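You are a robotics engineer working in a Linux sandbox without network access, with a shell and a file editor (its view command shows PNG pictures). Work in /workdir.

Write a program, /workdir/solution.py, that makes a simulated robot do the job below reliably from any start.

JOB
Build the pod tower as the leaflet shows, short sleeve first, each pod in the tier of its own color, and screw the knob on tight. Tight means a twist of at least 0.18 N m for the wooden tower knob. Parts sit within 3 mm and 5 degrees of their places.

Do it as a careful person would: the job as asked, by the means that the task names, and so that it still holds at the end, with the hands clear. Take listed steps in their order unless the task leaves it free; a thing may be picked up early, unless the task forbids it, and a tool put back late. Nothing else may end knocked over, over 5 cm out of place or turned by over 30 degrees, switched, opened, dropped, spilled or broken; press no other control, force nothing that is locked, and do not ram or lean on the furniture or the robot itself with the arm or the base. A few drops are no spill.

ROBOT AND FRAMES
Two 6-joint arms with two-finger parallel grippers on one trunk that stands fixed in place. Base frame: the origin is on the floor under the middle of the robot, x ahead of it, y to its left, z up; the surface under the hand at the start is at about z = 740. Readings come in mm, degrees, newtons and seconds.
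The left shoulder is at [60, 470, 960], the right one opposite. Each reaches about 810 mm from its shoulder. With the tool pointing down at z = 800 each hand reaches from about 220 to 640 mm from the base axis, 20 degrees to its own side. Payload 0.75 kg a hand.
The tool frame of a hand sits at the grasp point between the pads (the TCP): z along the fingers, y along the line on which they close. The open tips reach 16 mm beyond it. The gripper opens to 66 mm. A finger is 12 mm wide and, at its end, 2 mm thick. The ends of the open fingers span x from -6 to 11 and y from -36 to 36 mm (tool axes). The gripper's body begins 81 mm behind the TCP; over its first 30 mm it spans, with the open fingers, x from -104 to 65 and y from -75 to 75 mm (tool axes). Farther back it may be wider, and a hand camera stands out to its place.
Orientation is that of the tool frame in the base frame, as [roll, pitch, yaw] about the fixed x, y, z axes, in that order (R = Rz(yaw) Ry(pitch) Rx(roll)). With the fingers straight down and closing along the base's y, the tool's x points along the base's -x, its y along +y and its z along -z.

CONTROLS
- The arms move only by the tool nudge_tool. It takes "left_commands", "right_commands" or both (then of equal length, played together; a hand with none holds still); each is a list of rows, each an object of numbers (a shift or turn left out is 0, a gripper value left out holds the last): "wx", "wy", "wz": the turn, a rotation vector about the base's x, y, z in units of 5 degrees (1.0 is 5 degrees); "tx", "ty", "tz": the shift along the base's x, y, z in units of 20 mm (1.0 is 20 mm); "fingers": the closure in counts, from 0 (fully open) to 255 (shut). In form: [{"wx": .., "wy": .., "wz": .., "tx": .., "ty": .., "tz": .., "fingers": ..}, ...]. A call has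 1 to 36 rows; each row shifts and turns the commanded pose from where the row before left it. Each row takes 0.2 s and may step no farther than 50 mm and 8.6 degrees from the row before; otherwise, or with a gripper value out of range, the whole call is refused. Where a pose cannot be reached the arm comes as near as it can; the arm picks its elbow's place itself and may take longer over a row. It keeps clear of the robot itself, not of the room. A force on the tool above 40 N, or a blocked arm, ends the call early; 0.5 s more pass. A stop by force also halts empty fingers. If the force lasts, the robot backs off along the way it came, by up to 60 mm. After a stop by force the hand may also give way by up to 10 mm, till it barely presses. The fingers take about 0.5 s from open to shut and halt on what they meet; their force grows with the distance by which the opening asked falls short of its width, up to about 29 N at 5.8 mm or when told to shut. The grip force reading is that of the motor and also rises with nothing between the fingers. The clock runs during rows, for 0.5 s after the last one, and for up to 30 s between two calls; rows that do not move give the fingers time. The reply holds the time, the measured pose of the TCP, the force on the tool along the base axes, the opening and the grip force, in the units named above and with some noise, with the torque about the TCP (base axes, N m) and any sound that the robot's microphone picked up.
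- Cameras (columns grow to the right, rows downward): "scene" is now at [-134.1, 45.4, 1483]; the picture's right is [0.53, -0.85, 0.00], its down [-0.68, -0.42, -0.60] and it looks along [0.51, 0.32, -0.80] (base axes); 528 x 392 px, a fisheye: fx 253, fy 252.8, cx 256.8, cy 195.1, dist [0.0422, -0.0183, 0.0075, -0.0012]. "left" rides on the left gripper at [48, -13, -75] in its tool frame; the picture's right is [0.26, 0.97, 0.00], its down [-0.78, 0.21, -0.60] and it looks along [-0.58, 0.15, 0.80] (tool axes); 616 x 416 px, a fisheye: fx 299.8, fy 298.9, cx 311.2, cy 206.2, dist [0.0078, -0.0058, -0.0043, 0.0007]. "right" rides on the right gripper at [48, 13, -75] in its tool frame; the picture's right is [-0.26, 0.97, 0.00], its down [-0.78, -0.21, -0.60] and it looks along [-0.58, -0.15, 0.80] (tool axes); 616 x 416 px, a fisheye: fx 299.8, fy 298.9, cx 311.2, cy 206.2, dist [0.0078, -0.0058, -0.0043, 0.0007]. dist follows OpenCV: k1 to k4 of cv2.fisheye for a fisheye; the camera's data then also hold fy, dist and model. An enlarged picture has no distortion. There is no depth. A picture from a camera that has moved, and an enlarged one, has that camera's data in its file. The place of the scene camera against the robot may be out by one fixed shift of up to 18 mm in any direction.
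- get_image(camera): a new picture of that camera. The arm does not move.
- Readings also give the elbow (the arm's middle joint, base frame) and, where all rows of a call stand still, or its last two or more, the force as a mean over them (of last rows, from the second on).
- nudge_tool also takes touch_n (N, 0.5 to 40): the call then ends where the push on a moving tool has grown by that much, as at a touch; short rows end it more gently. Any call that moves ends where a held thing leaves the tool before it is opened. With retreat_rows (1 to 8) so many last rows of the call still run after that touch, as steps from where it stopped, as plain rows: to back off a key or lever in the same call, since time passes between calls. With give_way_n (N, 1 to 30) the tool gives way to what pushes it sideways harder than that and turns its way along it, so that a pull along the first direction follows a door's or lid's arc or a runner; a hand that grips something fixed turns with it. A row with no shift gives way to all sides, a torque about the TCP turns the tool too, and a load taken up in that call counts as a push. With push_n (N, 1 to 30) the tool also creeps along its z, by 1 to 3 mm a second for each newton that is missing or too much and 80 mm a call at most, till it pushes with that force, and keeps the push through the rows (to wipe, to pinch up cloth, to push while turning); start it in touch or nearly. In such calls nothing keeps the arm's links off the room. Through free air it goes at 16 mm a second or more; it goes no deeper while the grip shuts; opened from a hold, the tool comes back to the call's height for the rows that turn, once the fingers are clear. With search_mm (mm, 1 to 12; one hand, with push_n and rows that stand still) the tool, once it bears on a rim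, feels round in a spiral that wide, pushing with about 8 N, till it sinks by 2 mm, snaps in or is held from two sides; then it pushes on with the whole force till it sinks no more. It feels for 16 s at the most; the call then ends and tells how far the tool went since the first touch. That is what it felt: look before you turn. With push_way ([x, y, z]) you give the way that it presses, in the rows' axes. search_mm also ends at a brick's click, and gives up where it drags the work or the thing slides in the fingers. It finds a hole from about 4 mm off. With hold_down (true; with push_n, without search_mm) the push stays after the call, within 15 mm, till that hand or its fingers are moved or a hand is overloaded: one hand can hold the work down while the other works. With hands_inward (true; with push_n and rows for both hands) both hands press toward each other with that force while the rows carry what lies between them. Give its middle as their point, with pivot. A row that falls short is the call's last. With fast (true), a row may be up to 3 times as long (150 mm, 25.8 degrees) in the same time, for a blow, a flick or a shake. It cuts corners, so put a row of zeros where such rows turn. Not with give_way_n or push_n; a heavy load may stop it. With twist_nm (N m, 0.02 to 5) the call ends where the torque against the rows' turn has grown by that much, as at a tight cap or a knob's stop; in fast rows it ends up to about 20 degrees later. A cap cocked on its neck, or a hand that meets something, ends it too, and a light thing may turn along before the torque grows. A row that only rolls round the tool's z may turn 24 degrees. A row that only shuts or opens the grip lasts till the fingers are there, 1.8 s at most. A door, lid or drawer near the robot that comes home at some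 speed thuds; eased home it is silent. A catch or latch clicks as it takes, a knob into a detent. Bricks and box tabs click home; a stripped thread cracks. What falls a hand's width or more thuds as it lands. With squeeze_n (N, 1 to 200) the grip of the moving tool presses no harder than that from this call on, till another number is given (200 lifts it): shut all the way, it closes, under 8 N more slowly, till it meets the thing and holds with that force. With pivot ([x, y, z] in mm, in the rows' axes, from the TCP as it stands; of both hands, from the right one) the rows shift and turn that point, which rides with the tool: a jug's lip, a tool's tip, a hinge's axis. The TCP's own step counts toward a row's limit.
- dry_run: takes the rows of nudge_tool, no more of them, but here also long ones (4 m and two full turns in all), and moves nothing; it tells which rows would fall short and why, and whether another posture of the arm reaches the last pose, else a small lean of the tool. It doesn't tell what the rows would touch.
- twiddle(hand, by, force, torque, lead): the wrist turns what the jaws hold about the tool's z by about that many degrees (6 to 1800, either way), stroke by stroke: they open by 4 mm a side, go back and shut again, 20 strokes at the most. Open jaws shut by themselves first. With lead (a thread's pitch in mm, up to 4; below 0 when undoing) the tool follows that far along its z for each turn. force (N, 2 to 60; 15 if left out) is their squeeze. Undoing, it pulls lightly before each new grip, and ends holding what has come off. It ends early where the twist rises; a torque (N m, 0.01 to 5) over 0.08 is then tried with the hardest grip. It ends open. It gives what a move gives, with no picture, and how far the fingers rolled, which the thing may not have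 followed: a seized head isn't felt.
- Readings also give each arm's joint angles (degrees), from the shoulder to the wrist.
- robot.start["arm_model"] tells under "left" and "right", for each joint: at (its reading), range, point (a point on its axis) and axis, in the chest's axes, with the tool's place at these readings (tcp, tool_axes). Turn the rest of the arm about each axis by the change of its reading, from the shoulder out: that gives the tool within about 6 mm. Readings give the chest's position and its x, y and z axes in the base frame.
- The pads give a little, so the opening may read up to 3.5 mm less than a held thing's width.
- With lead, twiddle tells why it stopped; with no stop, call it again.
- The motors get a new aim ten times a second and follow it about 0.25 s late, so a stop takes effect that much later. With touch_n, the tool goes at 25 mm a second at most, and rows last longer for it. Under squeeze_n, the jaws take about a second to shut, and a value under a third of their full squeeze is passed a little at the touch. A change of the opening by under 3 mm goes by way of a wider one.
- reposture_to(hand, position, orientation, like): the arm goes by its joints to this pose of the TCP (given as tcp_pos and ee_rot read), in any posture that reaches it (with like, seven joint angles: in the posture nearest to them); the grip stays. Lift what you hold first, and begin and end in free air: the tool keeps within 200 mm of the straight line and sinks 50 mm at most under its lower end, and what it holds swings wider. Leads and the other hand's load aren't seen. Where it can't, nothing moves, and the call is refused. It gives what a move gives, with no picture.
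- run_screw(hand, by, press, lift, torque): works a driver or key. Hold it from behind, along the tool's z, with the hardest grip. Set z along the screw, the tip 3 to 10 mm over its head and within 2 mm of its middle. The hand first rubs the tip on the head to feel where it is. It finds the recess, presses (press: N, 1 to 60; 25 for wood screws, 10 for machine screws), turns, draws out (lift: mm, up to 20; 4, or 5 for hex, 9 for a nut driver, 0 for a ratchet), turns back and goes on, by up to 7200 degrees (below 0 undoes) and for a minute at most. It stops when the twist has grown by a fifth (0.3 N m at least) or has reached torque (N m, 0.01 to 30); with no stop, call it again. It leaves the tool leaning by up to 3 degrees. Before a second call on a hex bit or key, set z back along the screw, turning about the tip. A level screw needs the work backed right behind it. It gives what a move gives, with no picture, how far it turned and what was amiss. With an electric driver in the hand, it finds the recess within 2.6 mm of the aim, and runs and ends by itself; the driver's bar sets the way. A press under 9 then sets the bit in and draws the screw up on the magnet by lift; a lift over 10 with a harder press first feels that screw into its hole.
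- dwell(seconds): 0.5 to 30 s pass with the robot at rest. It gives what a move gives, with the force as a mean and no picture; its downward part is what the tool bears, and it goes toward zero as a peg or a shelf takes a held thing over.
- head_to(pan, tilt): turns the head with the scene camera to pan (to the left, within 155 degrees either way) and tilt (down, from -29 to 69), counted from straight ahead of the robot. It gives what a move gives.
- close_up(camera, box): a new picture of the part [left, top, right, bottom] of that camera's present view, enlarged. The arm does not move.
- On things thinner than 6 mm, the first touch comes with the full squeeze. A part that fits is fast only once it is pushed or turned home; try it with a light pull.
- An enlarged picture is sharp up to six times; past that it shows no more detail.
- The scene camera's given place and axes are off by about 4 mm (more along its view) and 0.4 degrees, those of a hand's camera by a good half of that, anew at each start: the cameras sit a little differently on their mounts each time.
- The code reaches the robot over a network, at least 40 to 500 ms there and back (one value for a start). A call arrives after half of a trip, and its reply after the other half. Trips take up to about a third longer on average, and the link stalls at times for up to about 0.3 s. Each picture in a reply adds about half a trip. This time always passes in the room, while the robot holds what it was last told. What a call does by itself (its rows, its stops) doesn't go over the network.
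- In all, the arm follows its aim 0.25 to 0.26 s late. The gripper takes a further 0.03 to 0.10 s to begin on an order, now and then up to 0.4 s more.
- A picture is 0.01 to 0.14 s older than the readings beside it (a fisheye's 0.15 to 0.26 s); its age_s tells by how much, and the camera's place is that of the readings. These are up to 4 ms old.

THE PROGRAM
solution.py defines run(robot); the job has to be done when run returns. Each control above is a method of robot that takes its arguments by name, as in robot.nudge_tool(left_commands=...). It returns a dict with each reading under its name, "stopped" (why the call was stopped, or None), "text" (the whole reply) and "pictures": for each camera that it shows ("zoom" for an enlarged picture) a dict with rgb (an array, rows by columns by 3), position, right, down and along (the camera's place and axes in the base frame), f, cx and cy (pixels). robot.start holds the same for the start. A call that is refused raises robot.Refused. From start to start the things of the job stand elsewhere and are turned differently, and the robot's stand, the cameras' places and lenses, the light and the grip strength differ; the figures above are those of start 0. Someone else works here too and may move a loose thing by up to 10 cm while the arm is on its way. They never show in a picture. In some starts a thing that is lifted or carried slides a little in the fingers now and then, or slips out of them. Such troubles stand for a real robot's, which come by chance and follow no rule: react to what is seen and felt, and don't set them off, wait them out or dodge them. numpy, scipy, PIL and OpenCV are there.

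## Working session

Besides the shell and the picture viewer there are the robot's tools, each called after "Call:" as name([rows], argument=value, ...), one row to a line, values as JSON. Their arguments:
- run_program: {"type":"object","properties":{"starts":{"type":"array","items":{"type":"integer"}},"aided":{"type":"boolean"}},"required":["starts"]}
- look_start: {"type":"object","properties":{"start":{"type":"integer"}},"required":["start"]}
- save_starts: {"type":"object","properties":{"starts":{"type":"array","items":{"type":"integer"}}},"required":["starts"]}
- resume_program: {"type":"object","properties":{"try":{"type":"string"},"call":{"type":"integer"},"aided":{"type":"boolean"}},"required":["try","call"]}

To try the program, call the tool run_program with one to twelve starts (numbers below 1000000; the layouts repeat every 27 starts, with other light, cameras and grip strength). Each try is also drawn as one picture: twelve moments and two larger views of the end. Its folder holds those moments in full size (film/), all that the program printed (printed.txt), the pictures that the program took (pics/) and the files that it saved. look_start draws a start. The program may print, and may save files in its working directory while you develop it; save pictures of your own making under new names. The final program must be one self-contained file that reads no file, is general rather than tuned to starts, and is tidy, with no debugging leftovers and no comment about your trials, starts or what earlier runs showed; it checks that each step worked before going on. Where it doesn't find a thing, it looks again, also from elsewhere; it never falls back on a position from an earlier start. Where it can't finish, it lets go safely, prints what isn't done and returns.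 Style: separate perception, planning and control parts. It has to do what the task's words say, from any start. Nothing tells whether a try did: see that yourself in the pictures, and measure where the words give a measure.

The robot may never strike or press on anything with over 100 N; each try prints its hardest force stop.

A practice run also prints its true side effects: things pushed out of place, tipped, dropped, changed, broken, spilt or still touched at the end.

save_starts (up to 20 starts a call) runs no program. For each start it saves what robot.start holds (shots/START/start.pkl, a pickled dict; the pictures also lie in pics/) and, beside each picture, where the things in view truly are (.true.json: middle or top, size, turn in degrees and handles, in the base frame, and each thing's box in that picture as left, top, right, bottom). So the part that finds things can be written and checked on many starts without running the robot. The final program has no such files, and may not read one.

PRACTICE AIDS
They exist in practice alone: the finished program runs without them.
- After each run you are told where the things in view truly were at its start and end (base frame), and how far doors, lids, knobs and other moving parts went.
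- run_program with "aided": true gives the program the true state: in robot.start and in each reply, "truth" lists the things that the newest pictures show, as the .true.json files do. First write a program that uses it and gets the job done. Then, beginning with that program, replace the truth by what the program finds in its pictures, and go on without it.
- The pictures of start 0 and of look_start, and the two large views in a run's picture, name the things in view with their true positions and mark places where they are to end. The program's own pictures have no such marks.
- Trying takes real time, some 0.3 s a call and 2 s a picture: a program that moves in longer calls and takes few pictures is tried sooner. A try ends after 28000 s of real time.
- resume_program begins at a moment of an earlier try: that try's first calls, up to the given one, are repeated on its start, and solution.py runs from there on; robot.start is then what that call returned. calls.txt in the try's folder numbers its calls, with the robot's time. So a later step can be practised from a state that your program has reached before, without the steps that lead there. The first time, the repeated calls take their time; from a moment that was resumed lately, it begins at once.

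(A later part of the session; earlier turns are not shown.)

View /tmp/o.png

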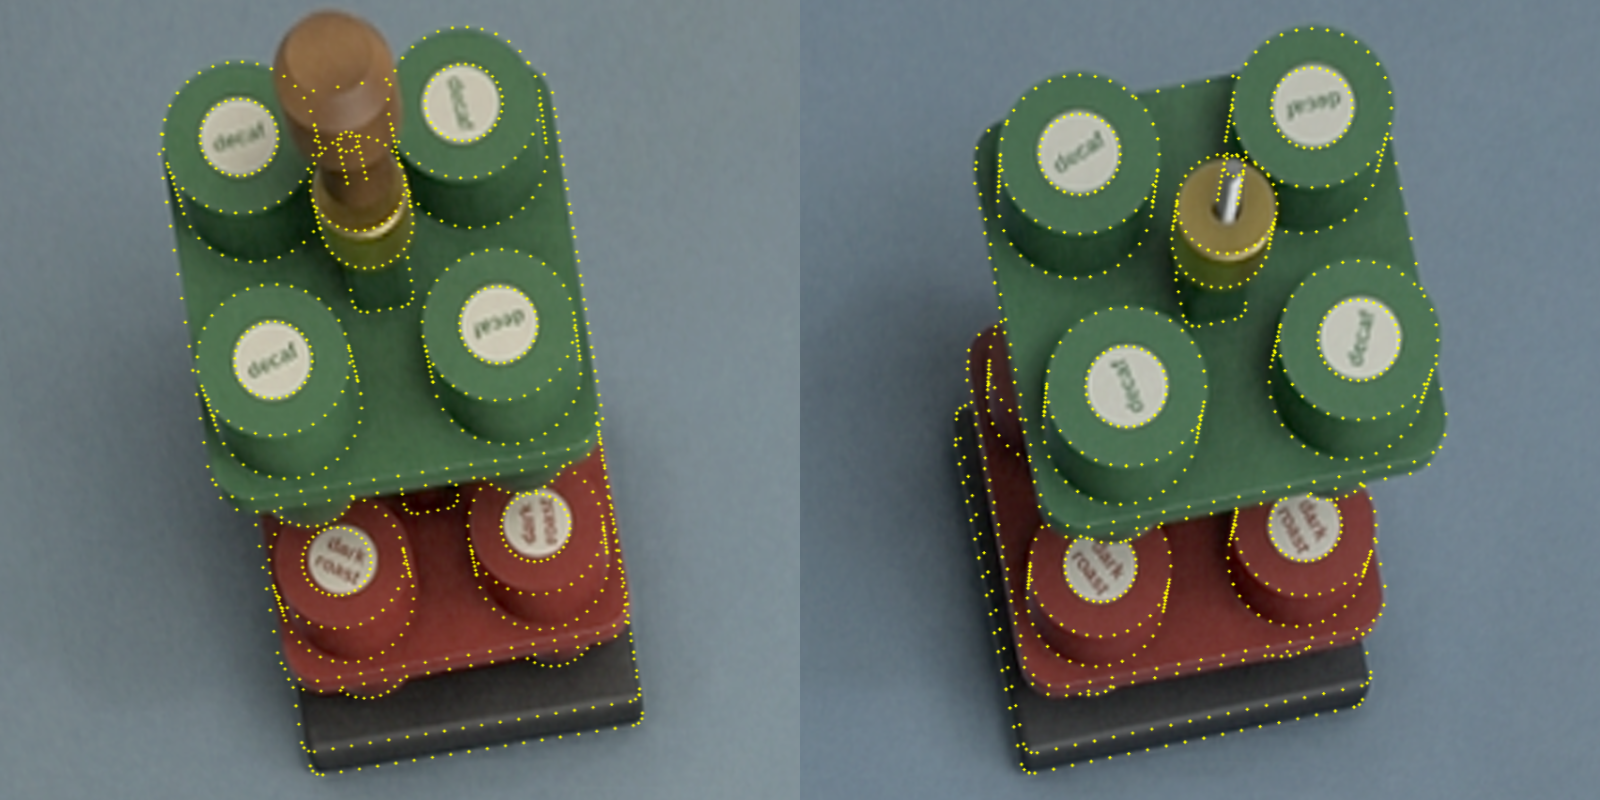

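```bash
cd /workdir; wc -l dev/src/* dev/dbg.py dev/dl.py; cat mk.sh; free -m; nproc; cat dev/src/00_head.py dev/src/10_geometry.py dev/src/20_parts.py
```

```text
    17 dev/src/00_head.py
   235 dev/src/10_geometry.py
   245 dev/src/20_parts.py
   188 dev/src/30_edges.py
   149 dev/src/35_find.py
    63 dev/src/40_calib.py
   231 dev/src/45_world.py
   327 dev/src/50_plan.py
   138 dev/src/55_site.py
   151 dev/src/60_arm.py
   440 dev/src/70_build.py
   175 dev/dbg.py
    38 dev/dl.py
  2397 total
#!/bin/bash
# mk.sh [extra python line]  -> development solution ; mk.sh final -> plain
cd /workdir
if [ "$1" = final ]; then cat dev/src/*.py > solution.py; else cat dev/src/*.py dev/dbg.py > solution.py; echo "$1" >> solution.py; fi
python -c "import ast;ast.parse(open('solution.py').read())" && wc -l solution.py
               total        used        free      shared  buff/cache   available
Mem:            3984         341        3129          13         740        3642
Swap:              0           0           0
2
"""Builds the pod tower: short sleeve, red tier, red pods, long sleeve, green tier,
green pods, ferrule and knob, on the post of the foot.

Lengths are in mm and angles in degrees, in the robot's base frame, unless noted.
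"""
import copy
import itertools
from collections import Counter
from contextlib import suppress
from dataclasses import dataclass, replace

import cv2
import numpy as np
from scipy.optimize import least_squares, linear_sum_assignment
from scipy.spatial import ConvexHull
from scipy.spatial.transform import Rotation


# ======================================================================================
# Geometry: poses, cameras and the arms' kinematics
# ======================================================================================

HANDS = ("left", "right")
SIDE = {"left": 1.0, "right": -1.0}
SHOULDER = {hand: np.array([60.0, 470.0 * SIDE[hand], 960.0]) for hand in HANDS}
UPPER_ARM = np.array([59.6, 0.0, 300.0])
FOREARM = 300.0
WRIST_TO_TCP = 199.7
FLANGE_TO_TOOL = np.array([[0.0, 0, 1], [0, 1, 0], [-1, 0, 0]])
TOOL_DOWN = np.diag([-1.0, 1, -1])
TABLE = 740.0
FULL_OPENING = 66.0
UP = np.array([0.0, 0, 1])


def rx(degrees):
    c, s = np.cos(np.radians(degrees)), np.sin(np.radians(degrees))
    return np.array([[1, 0, 0], [0, c, -s], [0, s, c]])


def ry(degrees):
    c, s = np.cos(np.radians(degrees)), np.sin(np.radians(degrees))
    return np.array([[c, 0, s], [0, 1, 0], [-s, 0, c]])


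def rz(degrees):
    c, s = np.cos(np.radians(degrees)), np.sin(np.radians(degrees))
    return np.array([[c, -s, 0], [s, c, 0], [0, 0, 1]])


def turn(vector):
    """The rotation matrix of a rotation vector in degrees."""
    return cv2.Rodrigues(np.radians(np.asarray(vector, float)))[0]


def turn_of(matrix):
    """The rotation vector, in degrees, of a rotation matrix."""
    return Rotation.from_matrix(matrix).as_rotvec(degrees=True)


def norm(v):
    return np.linalg.norm(v, axis=-1)


def unit(v):
    return v / (norm(v)[..., None] + 1e-12)


def heading(v):
    return np.degrees(np.arctan2(v[1], v[0]))


def angle_between(a, b):
    return np.degrees(np.arccos(np.clip(unit(a) @ unit(b), -1, 1)))


def wrap(angle, period=360.0):
    return (angle + period / 2) % period - period / 2


def ring(radius, z=0.0, count=32):
    a = np.linspace(0, 2 * np.pi, count, endpoint=False)
    return np.stack([radius * np.cos(a), radius * np.sin(a), np.full(count, float(z))], 1)


class Pose:
    """A rigid placement, or a stack of them: position p and axes R (as columns)."""

    def __init__(self, p=(0, 0, 0), R=None):
        self.p = np.array(p, float)
        self.R = np.eye(3) if R is None else np.array(R, float)

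    @staticmethod
    def stack(poses):
        return Pose([pose.p for pose in poses], [pose.R for pose in poses])

    def __getitem__(self, index):
        return Pose(self.p[index], self.R[index])

    def __matmul__(self, other):
        return Pose(self.p + (self.R @ other.p[..., None])[..., 0], self.R @ other.R)

    def inv(self):
        return Pose(-self.R.T @ self.p, self.R.T)

    def to_world(self, points):
        return np.asarray(points, float) @ self.R.T + self.p

    def to_local(self, points):
        return (np.asarray(points, float) - self.p) @ self.R

    def shifted(self, by):
        return Pose(self.p + by, self.R)

    def toward(self, other, share):
        return Pose(self.p + share * (other.p - self.p),
                    turn(share * turn_of(other.R @ self.R.T)) @ self.R)

    @property
    def yaw(self):
        return heading(self.R[:, 0])

    @property
    def lean(self):
        return angle_between(self.R[:, 2], UP)


def tool_axes(azimuth, tilt, roll=0.0):
    """Fingers down, then leaning their tips by tilt toward the azimuth."""
    return rz(azimuth) @ ry(-tilt) @ TOOL_DOWN @ rz(roll)


class Camera:
    """A picture with its lens and the pose from which it was taken."""

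    def __init__(self, picture):
        axes = np.array([picture["right"], picture["down"], picture["along"]], float).T
        u, _, v = np.linalg.svd(axes)
        self.told = self.pose = Pose(picture["position"], u @ v)
        self.focal = np.array([picture["f"], picture.get("fy", picture["f"])], float)
        self.centre = np.array([picture["cx"], picture["cy"]], float)
        self.dist = picture.get("dist")
        self.rgb = picture["rgb"]
        self.size = np.array(self.rgb.shape[1::-1])

    def at(self, pose):
        moved = copy.copy(self)
        moved.pose = pose
        return moved

    def _spread(self, angle):
        return 1 + sum(k * angle ** (2 * i + 2) for i, k in enumerate(self.dist))

    def pixel_of(self, local):
        if self.dist is None:
            flat = local[..., :2] / np.maximum(local[..., 2:], 1e-3)
        else:
            r = norm(local[..., :2]) + 1e-9
            angle = np.arctan2(r, local[..., 2])
            flat = local[..., :2] * (angle * self._spread(angle) / r)[..., None]
        return flat * self.focal + self.centre

    def project(self, points):
        return self.pixel_of(self.pose.to_local(points))

    def ray(self, pixels):
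        flat = (np.asarray(pixels, float) - self.centre) / self.focal
        if self.dist is not None:
            r = norm(flat) + 1e-9
            angle = r
            for _ in range(6):
                angle = r / self._spread(angle)
            local = np.concatenate([flat * (np.sin(angle) / r)[..., None], np.cos(angle)[..., None]], -1)
        else:
            local = unit(np.concatenate([flat, np.ones_like(flat[..., :1])], -1))
        return local @ self.pose.R.T

    def on_level(self, pixels, z):
        ray = self.ray(pixels)
        return self.pose.p + ray * ((z - self.pose.p[2]) / ray[..., 2])[..., None]

    def shows(self, pixels, margin=0):
        return np.all((pixels >= margin) & (pixels <= self.size - 1 - margin), axis=-1)


def arm_points(hand, q):
    """Elbow, wrist and tool pose of the nominal arm at six joint angles."""
    s = -SIDE[hand]
    R = rz(s * q[0]) @ ry(q[1])
    elbow = SHOULDER[hand] + R @ UPPER_ARM
    R = R @ ry(q[2] - 90)
    wrist = elbow + FOREARM * R[:, 0]
    R = R @ rx(s * q[3]) @ ry(q[4]) @ rx(s * q[5])
    return elbow, wrist, Pose(wrist + WRIST_TO_TCP * R[:, 0], R @ FLANGE_TO_TOOL)


def forward(hand, q):
    return arm_points(hand, q)[2]


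def inverse(hand, tool):
    """Joint angles of the nominal arm, elbow up and wrist bent down; NaN out of reach."""
    s = -SIDE[hand]
    wrist = tool.p - WRIST_TO_TCP * tool.R[..., 2] - SHOULDER[hand]
    x, y, z = np.moveaxis(wrist, -1, 0)
    upper = norm(UPPER_ARM)
    span = np.where((norm(wrist) > 100) & (norm(wrist) < upper + FOREARM), norm(wrist), np.nan)
    azimuth, slope = np.arctan2(y, x), np.arctan2(np.hypot(x, y), z)
    first = slope - np.arccos((span ** 2 + upper ** 2 - FOREARM ** 2) / (2 * span * upper))
    second = slope + np.arccos((span ** 2 + FOREARM ** 2 - upper ** 2) / (2 * span * FOREARM))
    shoulder = first - np.arctan2(UPPER_ARM[0], UPPER_ARM[2])
    along = np.stack([np.sin(second) * np.cos(azimuth), np.sin(second) * np.sin(azimuth), np.cos(second)], -1)
    across = np.stack([-np.sin(azimuth), np.cos(azimuth), 0 * azimuth], -1)
    m = np.stack([along, across, np.cross(along, across)], -2) @ tool.R @ FLANGE_TO_TOOL.T
    return np.degrees(np.stack([s * azimuth, shoulder, second - shoulder, s * np.arctan2(m[..., 1, 0], -m[..., 2, 0]),
                                np.arccos(np.clip(m[..., 0, 0], -1, 1)), s * np.arctan2(m[..., 0, 1], m[..., 0, 2])], -1))


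HAND_CAMERA = {
    "left": Pose([48.0, -12.46, -75.45], turn(np.degrees([-0.5444, -0.4187, 1.2652]))),
    "right": Pose([48.0, 12.46, -75.45], turn(np.degrees([-0.4482, -0.5833, 1.7599]))),
}


class ArmModel:
    """Where a hand and its camera truly are, given the joint readings."""

    # Spread of the joints' zeros, the base's shift and lean, the camera's shift and turn.
    SPREAD = np.array([2, 1, 1, 4, 3, 4] + [5, 5, 4] + [0.4, 0.4] + [3, 3, 3] + [0.3, 0.3, 0.3])

    def __init__(self, hand, errors=None):
        errors = np.zeros(len(self.SPREAD)) if errors is None else np.asarray(errors, float)
        self.hand = hand
        self.zeros = errors[:6]
        lean = turn([errors[9], errors[10], 0])
        self.base = Pose(SHOULDER[hand] + errors[6:9] - lean @ SHOULDER[hand], lean)
        mount = HAND_CAMERA[hand]
        self.mount = Pose(mount.p + errors[11:14], turn(errors[14:17]) @ mount.R)

    def tool(self, q):
        return self.base @ forward(self.hand, q + self.zeros)

    def joints(self, tool):
        return inverse(self.hand, self.base.inv() @ tool) - self.zeros

    def readings(self, camera):
        """The joint readings at which a picture of the hand's camera was taken."""
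        return inverse(self.hand, camera.told @ HAND_CAMERA[self.hand].inv())

    def locate(self, camera):
        return camera.at(self.tool(self.readings(camera)) @ self.mount)


# ======================================================================================
# Shapes of the parts and of the gripper
# ======================================================================================


def rounded_square(half, corner, z, count=48):
    """Points round a square with rounded corners."""
    along = np.linspace(-1, 1, count // 4 - 2) * (half - corner)
    arc = np.radians([30, 60])
    side = np.r_[np.stack([np.full_like(along, half), along], 1),
                 half - corner + corner * np.stack([np.cos(arc), np.sin(arc)], 1)]
    side = np.c_[side, np.full(len(side), float(z))]
    return np.concatenate([side @ rz(a).T for a in (0, 90, 180, 270)])


def lattice(*axes):
    """All points with coordinates from the given lists."""
    return np.array(list(itertools.product(*axes)), float)


class Solid:
    """A convex body, given by its corners."""

    def __init__(self, corners):
        self.corners = np.asarray(corners, float)
        self.planes = np.unique(ConvexHull(self.corners).equations.round(5), axis=0)

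    def hides(self, points, eye, margin):
        """Which of the points the body, grown by the margin, hides from the eye."""
        outside = points @ self.planes[:, :3].T + self.planes[:, 3] - margin
        rate = (eye - points) @ self.planes[:, :3].T
        share = -outside / np.where(abs(rate) < 1e-9, 1e-9, rate)
        enter = np.where(rate < 0, share, 0).max(1)
        leave = np.where(rate >= 0, share, 1).min(1)
        return np.maximum(enter, 0) < leave


class Shape:
    """A part's body and the edges that show in pictures; its origin is the middle of its underside.

    The fingers take it at the height pinch, where it is width wide; aim tells how exactly it has to
    meet the stud. A square part looks the same every 90 degrees, a two-way part also upside down.
    """

    def __init__(self, paint, height, radius, pinch=0.0, width=0.0, aim=0.5, square=False, two_way=False):
        self.paint, self.height, self.radius, self.aim = paint, height, radius, aim
        self.pinch, self.width, self.square, self.two_way = pinch, width, square, two_way
        self.solids, self.cones, self.curves, self.spots = [], [], [], {}

    def loop(self, points):
        self.curves.append((points, unit(np.roll(points, -1, 0) - np.roll(points, 1, 0))))
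        return self

    def rim(self, radius, z, centre=(0, 0), count=32):
        return self.loop(ring(radius, z, min(count, int(4 * radius))) + [*centre, 0])

    def cone(self, r0, z0, r1, z1, lower=True, upper=True):
        self.solids.append(Solid(np.r_[ring(r0, z0, 20), ring(r1, z1, 20)]))
        self.cones.append((r0, z0, r1, z1))
        for radius, z, sharp in ((r0, z0, lower), (r1, z1, upper)):
            if sharp:
                self.rim(radius, z)
        return self

    def slab(self, half, corner, z0, z1, count=48):
        self.solids.append(Solid(np.r_[rounded_square(half, corner, z0, 16), rounded_square(half, corner, z1, 16)]))
        return self.loop(rounded_square(half, corner, z0, count)).loop(rounded_square(half, corner, z1, count))

    def post(self, half, z0, z1):
        self.solids.append(Solid(lattice((-half, half), (-half, half), (z0, z1))))
        for x, y in lattice((-half, half), (-half, half)):
            self.curves.append((np.linspace([x, y, z0 + 2], [x, y, z1 - 2], 16), np.tile(UP, (16, 1))))
        return self

    def showing(self, paint, *points):
        """Names points of the surface that bear the paint."""
        self.spots[paint] = np.concatenate(points)
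        return self

    @property
    def corners(self):
        return np.concatenate([solid.corners for solid in self.solids])

    @property
    def cloud(self):
        """Points all through the body."""
        outline, middle = np.concatenate([points[::2] for points, _ in self.curves]), self.height / 2 * UP
        return np.concatenate([outline * [share, share, 1] for share in (1, 0.7, 0.4, 0.1)] + [[middle]])

    def hides(self, points, eye, margin):
        return np.any([solid.hides(points, eye, margin) for solid in self.solids], axis=0)

    def edges(self, eye):
        """Points of the edges and outlines that an eye sees, with their directions."""
        curves = list(self.curves)
        for r0, z0, r1, z1 in self.cones:
            cosine = (r0 - (r0 - r1) / (z1 - z0) * (eye[2] - z0)) / max(norm(eye[:2]), 1e-6)
            shares = np.linspace(0, 1, min(int(z1 - z0) // 2, 14) + 2)[1:-1, None]
            for sign in (1, -1) if abs(cosine) < 1 else ():
                out = rz(heading(eye) + sign * np.degrees(np.arccos(cosine)))[:, 0]
                low, high = r0 * out + z0 * UP, r1 * out + z1 * UP
                curves.append((low + shares * (high - low), np.tile(unit(high - low), (len(shares), 1))))
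        points, tangents = (np.concatenate(column) for column in zip(*curves))
        seen = ~self.hides(points, eye, -0.4)
        return points[seen], tangents[seen]

    def flips(self):
        """The turns, end over end, after which it looks the same."""
        return [Pose(), Pose([0, 0, self.height], ry(180))][:1 + self.two_way]

    def rests(self):
        """The ways in which it can lie on a level, with its middle over the origin; upright first."""
        rests = [Pose()]
        if not self.square:
            outline = np.unique([(side * r, z) for r0, z0, r1, z1 in self.cones
                                 for r, z in ((r0, z0), (r1, z1)) for side in (1, -1)], axis=0)
            hull = ConvexHull(outline)
            for ends, (out, up, offset) in zip(hull.simplices, hull.equations):
                wide = norm(outline[ends[0]] - outline[ends[1]]) > 9
                if wide and (out > 0.01 or (up > 0.99 and not self.two_way)):
                    axes = ry(90 + np.degrees(np.arctan2(up, out)))
                    rests.append(Pose([-axes[0, 2] * self.height / 2, 0, -offset], axes))
        return rests


HOLES = 34.0 * np.array([[1, 1], [-1, 1], [-1, -1], [1, -1]])
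FOOT_PLATE, TIER_PLATE, POD_BODY, POST_TOP = 14.0, 5.0, 28.0, 169.0


def sleeve_shape(length):
    shape = Shape("steel", length, 10.5, length - 13, 21, aim=1.2, two_way=True)
    shape.cone(10.5, 0.2, 10.5, length - 0.2).rim(6.9, length - 0.4).rim(6.9, 0.4)
    shape.showing("steel", ring(10.5, 6, 10), ring(10.5, length - 6, 10))
    return shape.showing("dark", ring(3, 0, 8), ring(3, length, 8))


def tier_shape(paint):
    shape = Shape(paint, 24, 82, 16.5, 19, aim=0.6, square=True).slab(61, 12, 0, TIER_PLATE, 64)
    shape.slab(9.4, 4, TIER_PLATE, 24, 24).loop(rounded_square(5, 0.5, 24, 20))
    for hole in HOLES:
        shape.rim(20.3, TIER_PLATE, hole, 20)
    bar = lattice(np.linspace(-54, 54, 9), (-6, 6), [TIER_PLATE])
    return shape.showing(paint, bar, bar @ rz(90))


def pod_shape(paint):
    shape = Shape(paint, 44, 23, 38.5, 46).cone(15.4, 0, 19.7, POD_BODY, upper=False).cone(22.8, POD_BODY, 22.8, 44)
    shape.showing(paint, ring(17, 44, 12), ring(22.8, 36, 10), ring(17.6, 14, 10), ring(9, 0, 6))
    return shape.rim(11.6, 44).showing("pale", ring(8.5, 44, 10))


SHAPES = {
    "foot": Shape("dark", POST_TOP, 87, 75, 9, square=True).slab(61.8, 4, 0.7, FOOT_PLATE - 0.7, 80)
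    .post(4.45, FOOT_PLATE, 138).cone(2.85, 143, 2.85, POST_TOP - 0.6, lower=False)
    .showing("dark", rounded_square(52, 4, FOOT_PLATE, 32)),
    "red tier": tier_shape("red"),
    "green tier": tier_shape("green"),
    "red pod": pod_shape("red"),
    "green pod": pod_shape("green"),
    "knob": Shape("wood", 34, 17, 23.5, 34).cone(11, 0, 11, 18, upper=False).cone(17, 18, 17, 29)
    .cone(17, 29, 12, 34, lower=False).showing("wood", ring(8, 34, 10), ring(14.5, 31.5, 10), ring(14, 18, 10)),
    "ferrule": Shape("brass", 12, 14, 6, 28, two_way=True).cone(14, 0, 14, 12).rim(3.6, 11.6).rim(3.6, 0.4)
    .showing("brass", ring(9.5, 12, 12), ring(9.5, 0, 12)),
    "long sleeve": sleeve_shape(54),
    "short sleeve": sleeve_shape(28),
}


def leaflet_steps():
    """The leaflet's steps: a kind of part, the kind that bears it, and its seats in the bearer's frame."""
    steps, level = [], FOOT_PLATE
    for kind in ("short sleeve", "red tier", "long sleeve", "green tier", "ferrule", "knob"):
        steps.append((kind, "foot", [Pose([0, 0, level])]))
        if kind.endswith("tier"):
            steps.append((kind.replace("tier", "pod"), kind, [Pose([*hole, TIER_PLATE - POD_BODY]) for hole in HOLES]))
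        level += SHAPES[kind].height
    return steps


STEPS = leaflet_steps()
ALL_KINDS = ["foot"] + [kind for kind, _, seats in STEPS for _ in seats]


class Part:
    """One thing of the job and where it is thought to be."""

    def __init__(self, kind, pose, shape=None):
        self.kind, self.pose = kind, pose
        self.shape = shape or SHAPES[kind]

    def at(self, pose):
        return Part(self.kind, pose, self.shape)

    def moved(self, motion):
        return self.at(motion @ self.pose)

    @property
    def middle(self):
        return self.pose.to_world([0, 0, self.shape.height / 2])

    @property
    def corners(self):
        return self.pose.to_world(self.shape.corners)

    def hides(self, points, eye, margin):
        return self.shape.hides(self.pose.to_local(points), self.pose.to_local(eye), margin)


# Cuts through a finger: where along the tool's z, from and to along its x, from and to out from the opening.
FINGER = np.array([[16, -4, 8, 0.5, 2.5], [-40, -18, 20, 6, 20], [-52, -25, 32, 7.5, 25], [-78, -25, 34, 9, 38]])
PADS = np.array([2.0, 0, 8])  # where in the tool's frame a part is pinched


def fingers_at(tool, opening):
    """The two fingers, as a thing that may hide others."""
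    shape = Shape("dark", 0, 110)
    for side in (1, -1):
        cuts = [lattice(cut[1:3], side * (opening / 2 + cut[3:]), cut[:1]) for cut in FINGER]
        shape.solids += [Solid(np.concatenate(cuts[:2])), Solid(np.concatenate(cuts[1:]))]
    return Part("fingers", tool, shape)


def finger_points():
    """Points on the outside of the shut fingers."""
    points = []
    for z in np.arange(16, -79, -5.0):
        x0, x1, inner, outer = (np.interp(-z, -FINGER[:, 0], column) for column in FINGER.T[1:])
        points.append(lattice(np.linspace(x0, x1, int(x1 - x0) // 8 + 2), (-outer, -inner, inner, outer), [z]))
    return np.concatenate(points)


def body_points():
    """Points on the gripper's rail, motor, two cameras and wrist."""
    boxes = (((-24, 30), (-75, 75), (-106, -78)), ((-42, 18), (-20, 20), (-133, -85)),
             ((-114, -42), (-21, 21), (-130, -90)), ((30, 67), (-26, 26), (-110, -72)),
             ((-32, 32), (-32, 32), (-235, -110)))
    points = []
    for box in boxes:
        inside = lattice(*(np.linspace(low, high, (high - low) // 13 + 2) for low, high in box))
        points.append(inside[(inside[..., None] == box).any((1, 2))])
    return np.concatenate(points)


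FINGER_POINTS, BODY_POINTS = finger_points(), body_points()
```

```bash
cd /workdir; cat dev/src/30_edges.py dev/src/35_find.py
```

```text
# ======================================================================================
# Perception: laying the parts' shapes over the edges and colours in a picture
# ======================================================================================

# Range of hue and least saturation of each paint, in the plane of log(red / green), log(blue / green).
PAINTS = {"red": (-22, 25, 0.4), "green": (175, 245, 0.28), "brass": (-105, -64, 0.3), "wood": (-68, -30, 0.2),
          "steel": (80, 175, 0.0)}
WHITE = np.array([0.03, -0.1], np.float32)


def sample(image, pixels):
    """The image's values at an array of pixel positions with two leading axes."""
    pixels = np.clip(pixels, -1e4, 1e4).astype(np.float32)
    return cv2.remap(image, pixels[..., 0], pixels[..., 1], cv2.INTER_LINEAR, borderMode=cv2.BORDER_REPLICATE)


def blurred(image, sigma):
    return cv2.GaussianBlur(image.astype(np.float32), (0, 0), sigma)


def disc(radius):
    return cv2.getStructuringElement(cv2.MORPH_ELLIPSE, (2 * int(radius) + 1,) * 2)


def nudge(frame, step):
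    """The motion that shifts and turns by the six values of step, in and about the frame."""
    return frame @ Pose(step[:3], turn(step[3:])) @ frame.inv()


class Sight:
    """What a camera can see past the things that are in its way."""

    def __init__(self, camera, screens=()):
        self.camera, self.screens = camera, list(screens)

    def behind(self, things):
        """The same sight with more things in the way."""
        sight = copy.copy(self)
        sight.screens = self.screens + list(things)
        return sight

    def covered_by(self, parts, margin=0):
        """Which pixels the parts cover."""
        cover = np.zeros(self.camera.size[::-1], np.uint8)
        for part in parts:
            for solid in part.shape.solids:
                pixels = self.camera.project(part.pose.to_world(solid.corners))
                cv2.fillConvexPoly(cover, cv2.convexHull(np.clip(pixels, -1e4, 1e4).round().astype(np.int32)), 1)
        return cv2.dilate(cover, disc(margin)) > 0

    def unhidden(self, points, part, fellows=()):
        """Which of the part's points are in the picture and not behind a fellow or a screen."""
        camera, eye = self.camera, self.camera.pose.p
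        seen = camera.shows(camera.project(points), 3) & (camera.pose.to_local(points)[:, 2] > 15)
        for other in [*fellows, *self.screens]:
            sizes = [np.hypot(p.shape.radius, p.shape.height / 2) / norm(p.middle - eye) for p in (part, other)]
            apart = np.radians(angle_between(part.middle - eye, other.middle - eye))
            if other is not part and seen.any() and apart < np.arcsin(np.minimum(sizes, 1)).sum():
                seen[seen] = ~other.hides(points[seen], eye, -0.4 if other in fellows else 0.6)
        return seen

    def edges(self, parts):
        """Visible edge points of the parts, their pixels, the normals there and the pixels per mm."""
        camera, eye = self.camera, self.camera.pose.p
        found = []
        for part in parts:
            points, tangents = part.shape.edges(part.pose.to_local(eye))
            points, tangents = part.pose.to_world(points), tangents @ part.pose.R.T
            found.append(np.c_[points, tangents][self.unhidden(points, part, parts)])
        points, tangents = np.split(np.concatenate(found), 2, axis=1)
        pixels = camera.project(points)
        normals = unit(camera.project(points + 0.2 * tangents) - pixels) @ [[0, 1], [-1, 0]]
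        across = unit(np.cross(tangents, points - eye))
        scale = abs(((camera.project(points + 0.2 * across) - pixels) * normals).sum(1)) / 0.2
        return points, pixels, normals, scale

    def share_in_sight(self, part):
        """The share of the part's edges that nothing else hides."""
        points = part.pose.to_world(part.shape.edges(part.pose.to_local(self.camera.pose.p))[0])
        return self.unhidden(points, part).mean()


class View(Sight):
    """A picture, prepared for finding edges and colours."""

    def __init__(self, camera, screens=()):
        super().__init__(camera, screens)
        self.image = blurred(np.log(camera.rgb + np.float32(20)), 0.8)
        smooth = np.log(blurred(camera.rgb, 1.2) + 4)
        self.tint = smooth[..., ::2] - smooth[..., 1:2] - WHITE
        self.light = smooth.mean(2)
        self._maps = {}

    def paint(self, name):
        """Where the picture shows that paint."""
        if name not in self._maps:
            hue, saturation = np.degrees(np.arctan2(self.tint[..., 1], self.tint[..., 0])), norm(self.tint)
            light = self.light - np.percentile(self.light[::4, ::4], 60)
            first, last, least = PAINTS.get(name, (0, 0, 0))
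            plain = {"dark": light < -0.35, "pale": (light > -0.35) & (saturation < 0.3),
                     "steel": (light < 0.25) & (saturation < 0.15),
                     "speck": cv2.morphologyEx(light, cv2.MORPH_BLACKHAT, np.ones((25, 25))) > 0.3}
            shows = ((hue - first) % 360 < last - first) & (saturation > least) | plain.get(name, False)
            self._maps[name] = shows.astype(np.float32)
        return self._maps[name]

    def nearest_edges(self, pixels, normals, reach):
        """Offset along each normal of the likeliest edge within reach pixels, and its clearness, 0 to 1."""
        steps = np.linspace(-1, 1, 25)
        lines = pixels[:, None] + (reach[:, None] * steps)[..., None] * normals[:, None]
        along = (normals @ [[0, 1], [-1, 0]])[:, None]
        rise = sum(sample(self.image, lines + k * along + normals[:, None])
                   - sample(self.image, lines + k * along - normals[:, None]) for k in (-1.5, 0, 1.5)) / 3
        strength = norm(rise)
        peak = (strength[:, 1:-1] >= strength[:, :-2]) & (strength[:, 1:-1] >= strength[:, 2:])
        merit = peak * np.sqrt(strength[:, 1:-1]) * np.exp(-steps[1:-1] ** 2)
        rows, best = np.arange(len(pixels)), merit.argmax(1) + 1
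        low, top, high = (strength[rows, best + k] for k in (-1, 0, 1))
        fine = np.clip(0.5 * (high - low) / (2 * top - low - high + 1e-9), -0.5, 0.5)
        offset = (steps[best] + fine / 12) * reach
        agreement, grain = self._grain((pixels + offset[:, None] * normals)[None], normals, 1.0)
        aligned = np.clip(4 * agreement[0] / (grain[0] + 1e-6) - 2, 0, 1)
        return offset, peak.any(1) * aligned * np.clip((top - 0.02) / 0.06, 0, 1)

    def _grain(self, pixels, normals, blur):
        """How strongly the picture is edged across each normal, and in whatever direction."""
        blur = max(round(blur * 2) / 2, 0.5)
        if blur not in self._maps:
            gx, gy = (cv2.Sobel(self.image, -1, 1 - k, k) / 4 for k in (0, 1))
            tensor = np.stack([(gx * gx - gy * gy).sum(2), 2 * (gx * gy).sum(2)], -1)
            self._maps[blur] = blurred(tensor / np.sqrt(norm(tensor) + 1e-6)[..., None], blur) * (1 + blur / 2)
        doubled = np.stack([normals[..., 0] ** 2 - normals[..., 1] ** 2, 2 * normals[..., 0] * normals[..., 1]], -1)
        tensor = sample(self._maps[blur], pixels)
        return np.maximum((tensor * doubled).sum(-1), 0), norm(tensor)

    def painted(self, part, shifts=np.zeros((1, 3))):
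        """The share of the part's paints that shows where it should, after each of the shifts."""
        share, eye = np.ones(len(shifts)), self.camera.pose.p
        for paint, spots in part.shape.spots.items():
            points = part.pose.to_world(spots)
            points = points[self.unhidden(points, part) & ~part.hides(points + 3 * unit(eye - points), eye, 0.5)]
            if len(points) > 3:
                share *= sample(self.paint(paint), self.camera.project(points + shifts[:, None])).mean(1)
        return share

    def merits(self, parts, shifts, blur):
        """How well the parts match the picture after each of the shifts; blur is in mm."""
        points, _, normals, scale = self.edges(parts)
        if len(points) < 20:
            return np.zeros(len(shifts))
        edged = self._grain(self.camera.project(points + shifts[:, None]), normals, blur * np.median(scale))[0]
        return (edged / (edged + 0.12)).sum(1) / (len(points) + 10) * (0.4 + 0.6 * self.painted(parts[-1], shifts))


def best_motion(views, parts, turns, shifts, blur):
    """The one of the turns, followed by one of the shifts, that matches the parts best with the pictures."""
    merits = np.array([sum(view.merits([part.moved(motion) for part in parts], shifts, blur) for view in views)
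                       for motion in turns])
    row, column = np.unravel_index(merits.argmax(), merits.shape)
    return turns[row].shifted(shifts[column])


def fit(views, parts, frame, spread, reaches=(3.0, 2.0, 1.2, 0.8)):
    """The motion, of about that spread in the frame, that lays the parts on the pictures' edges.

    Also gives the share of the visible edge points that were found.
    """
    step, spread = np.zeros(6), np.asarray(spread, float)
    for reach in reaches:
        motion, rows = nudge(frame, step), []
        probes = [nudge(frame, step + 0.01 * e) @ motion.inv() for e in np.eye(6)]
        for view in views:
            points, pixels, normals, scale = view.edges([part.moved(motion) for part in parts])
            if len(points):
                offset, clear = view.nearest_edges(pixels, normals, reach * scale + 1.5)
                slopes = [((view.camera.project(p.to_world(points)) - pixels) * normals).sum(1) / 0.01 for p in probes]
                rows.append(np.c_[np.stack([offset, *slopes], 1) / (0.15 * scale + 0.3)[:, None], clear])
        if sum(map(len, rows)) < 12:
            return Pose(), 0.0
        rows, change = np.concatenate(rows), np.zeros(6)
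        offset, slopes, clear = rows[:, 0], rows[:, 1:7], rows[:, 7]
        for width in (3 * reach, 2 * reach, 1.5 * reach, 1.5 * reach):
            weight = clear / (1 + ((offset - slopes @ change) / width) ** 2) ** 2 / 2.5 ** 2
            change = np.linalg.solve(slopes.T @ (slopes * weight[:, None]) + np.diag(spread ** -2),
                                     slopes.T @ (weight * offset) - step / spread ** 2)
        step = step + change
    return nudge(frame, step), float(np.mean(clear * (abs(offset - slopes @ change) < 2.5)))

# ======================================================================================
# Perception: finding the parts, the table and whatever else stands on it
# ======================================================================================

NEAR, FAR, WIDE = 150.0, 900.0, 750.0  # the stretch of the table's level that is mapped
CELL = 2.5
ON_TABLE = (4, 4, 0.01, 0.01, 0.01, 5)  # spread of a resting part's pose
GOOD_MATCH, FAIR_MATCH = 0.55, 0.45  # enough to find a part, and to know it again


def level_points(cell, z=TABLE):
    """A grid over the mapped stretch: rows run from far to near, columns from left to right."""
    x, y = np.meshgrid(np.arange(FAR, NEAR, -cell), np.arange(WIDE, -WIDE, -cell), indexing="ij")
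    return np.stack([x, y, np.full_like(x, z)], -1)


def cell_of(points):
    """Column and row in the maps, not rounded."""
    return (np.array([WIDE, FAR]) - np.asarray(points)[..., 1::-1]) / CELL


def footprint(points):
    """The cells of the map under the points' convex hull."""
    cells = np.zeros((int((FAR - NEAR) / CELL), int(2 * WIDE / CELL)), np.uint8)
    return cv2.fillConvexPoly(cells, cv2.convexHull((cell_of(points) * 16).round().astype(np.int32)), 1, shift=4) > 0


def distance_to(cells):
    """The distance from each cell of the map to the nearest of those cells."""
    return np.maximum(CELL * cv2.distanceTransform((~cells).astype(np.uint8), cv2.DIST_L2, 5) - 0.5, 0)


def look_up(cells, points):
    """A map's values under the points."""
    column, row = np.clip(cell_of(points).round().astype(int), 0, np.array(cells.shape[1::-1]) - 1).T
    return cells[row, column]


def flat_shifts(reach, step):
    steps = np.arange(-(reach // step), reach // step + 1) * step
    return lattice(steps, steps, [0])


def mosaic(cameras):
    """One camera that looks straight down, with 1 mm pixels on the table, made of pictures from one place."""
    points, eye = level_points(1.0), cameras[0].pose.p
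    rgb, best = np.zeros(points.shape, np.uint8), np.full(points.shape[:2], -np.inf)
    for camera in cameras:
        pixels = cv2.resize(camera.project(level_points(5.0) + [-2, -2, 0]).astype(np.float32), best.shape[::-1])
        inside = np.minimum(pixels, camera.size - 1 - pixels).min(-1)
        worth = np.where(inside > 0, inside + camera.focal[0], inside)
        rgb[worth > best] = sample(camera.rgb, pixels)[worth > best]
        best = np.maximum(best, worth)
    return Camera({"rgb": rgb, "position": eye, "right": [0, -1, 0], "down": [-1, 0, 0], "along": [0, 0, -1],
                   "f": eye[2] - TABLE, "cx": WIDE - eye[1], "cy": FAR - eye[0]})


def likely_places(view, shape, region):
    """Places on the table where the shape's paint shows and nothing known accounts for it."""
    points = level_points(2 * CELL, TABLE + min(shape.height * 0.7, 12 if shape.square else 40))
    pixels = view.camera.project(points)
    paint = view.paint(shape.paint) * ~view.covered_by(view.screens, 3)
    if shape.paint == "steel":
        paint = paint * view.paint("speck")
    cover = sample(paint, pixels) * view.camera.shows(pixels) * region[::2, ::2]
    size = shape.radius / (2 * CELL)
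    cover = blurred(cover, 0.6 * size) - blurred(cover, 1.8 * size)
    peaks = (cover >= cv2.dilate(cover, disc(size))) & (cover > 0.1)
    return points[peaks][np.argsort(-cover[peaks])][:14, :2]


def refit(view, part, spread=ON_TABLE):
    """The part laid exactly on the picture, and how well it matches there, 0 to 1."""
    motion, share = fit([view], [part], Pose(part.middle), spread)
    part = part.moved(motion)
    return part, share * min(1.0, 0.3 + view.painted(part)[0]) * min(1.0, 0.5 + view.share_in_sight(part))


def yaws_about(place, angles):
    return [nudge(Pose(place), [0, 0, 0, 0, 0, angle]) for angle in angles]


def match_near(view, kind, place, rest, spread=ON_TABLE):
    """The best match for a part that rests in the given way near the place."""
    part = Part(kind, rest.shifted([*place, TABLE]))
    angles = range(0, 90, 5) if part.shape.square else range(0, 360, 15) if 5 < rest.lean < 175 else [0]
    shifts = flat_shifts(18 + 0.4 * part.shape.height * (not part.shape.square), 3)
    return refit(view, part.moved(best_motion([view], [part], yaws_about(part.middle, angles), shifts, 2.0)), spread)


def find_parts(view, wanted, region, fallen=False, spread=ON_TABLE, witnesses=()):
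    """Looks in a region of the table for upright, or for fallen, parts of the wanted kinds.

    Other views may bear witness where two matches vie with each other.
    """
    found = []
    for _, kinds in itertools.groupby(SHAPES, lambda k: (SHAPES[k].paint, SHAPES[k].square)):
        missing = [kind for kind in kinds for _ in range(wanted.count(kind))]
        if not missing:
            continue
        rest_of_view = view.behind(found)
        matches = [match_near(rest_of_view, kind, place, rest, spread)
                   for place in likely_places(rest_of_view, SHAPES[missing[0]], region) for kind in sorted(set(missing))
                   for rest in (SHAPES[kind].rests()[1:] if fallen else [Pose()])]
        ranks = {part: match + 2 * sum(w.merits([part], flat_shifts(3, 1), 1.0).max() / len(witnesses) for w in witnesses)
                 for part, match in matches if match > GOOD_MATCH}
        for part in sorted(ranks, key=ranks.get, reverse=True):
            if part.kind in missing and not any(overlap(part, other) for other in found):
                missing.remove(part.kind)
                found.append(part)
    return found


def overlap(a, b):
    """Whether two resting parts would take up the same room."""
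    sizes = [0.7 * p.shape.radius if p.shape.square else min(p.shape.radius, p.shape.height / 2) for p in (a, b)]
    return norm((a.middle - b.middle)[:2]) < 0.9 * sum(sizes) + 8 * (a.shape.paint == b.shape.paint)


def bare_table(view):
    """Which pixels of a mosaic show the bare table top."""
    middle = np.s_[250:550:4, 300:-300:4]
    tint = np.median(view.tint[middle].reshape(-1, 2), axis=0)
    bare = (norm(blurred(view.tint, 1.5) - tint) < 0.13) & (view.light > np.median(view.light[middle]) - 0.9)
    bare = cv2.morphologyEx(bare.astype(np.uint8), cv2.MORPH_OPEN, disc(2))
    _, patches, stats, _ = cv2.connectedComponentsWithStats(bare)
    return patches == 1 + stats[1:, cv2.CC_STAT_AREA].argmax(), bare > 0


def table_top(view):
    """The cells of the map that lie on the table."""
    outline = cv2.convexHull(cv2.findNonZero(bare_table(view)[0].astype(np.uint8)))
    top = cv2.fillConvexPoly(np.zeros(view.light.shape, np.float32), outline, 1)
    return sample(top, view.camera.project(level_points(CELL))) > 0.5


def clutter_heights(view, parts, table):
    """How high, at the most, things that are no part of the job stand on each cell of the table."""
    strange = ~bare_table(view)[1] & ~view.covered_by(parts, 6)
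    strange = cv2.morphologyEx(strange.astype(np.float32), cv2.MORPH_OPEN, disc(5))
    strange = cv2.morphologyEx(strange, cv2.MORPH_CLOSE, disc(5))
    hidden = np.maximum(strange, view.covered_by(parts, 6))
    standing = table & (sample(strange, view.camera.project(level_points(CELL))) > 0.5)
    heights = np.zeros(table.shape, np.float32)
    for height in range(20, 300, 20):
        heights[standing] = height
        standing &= sample(hidden, view.camera.project(level_points(CELL, TABLE + height))) > 0.5
    return heights
```

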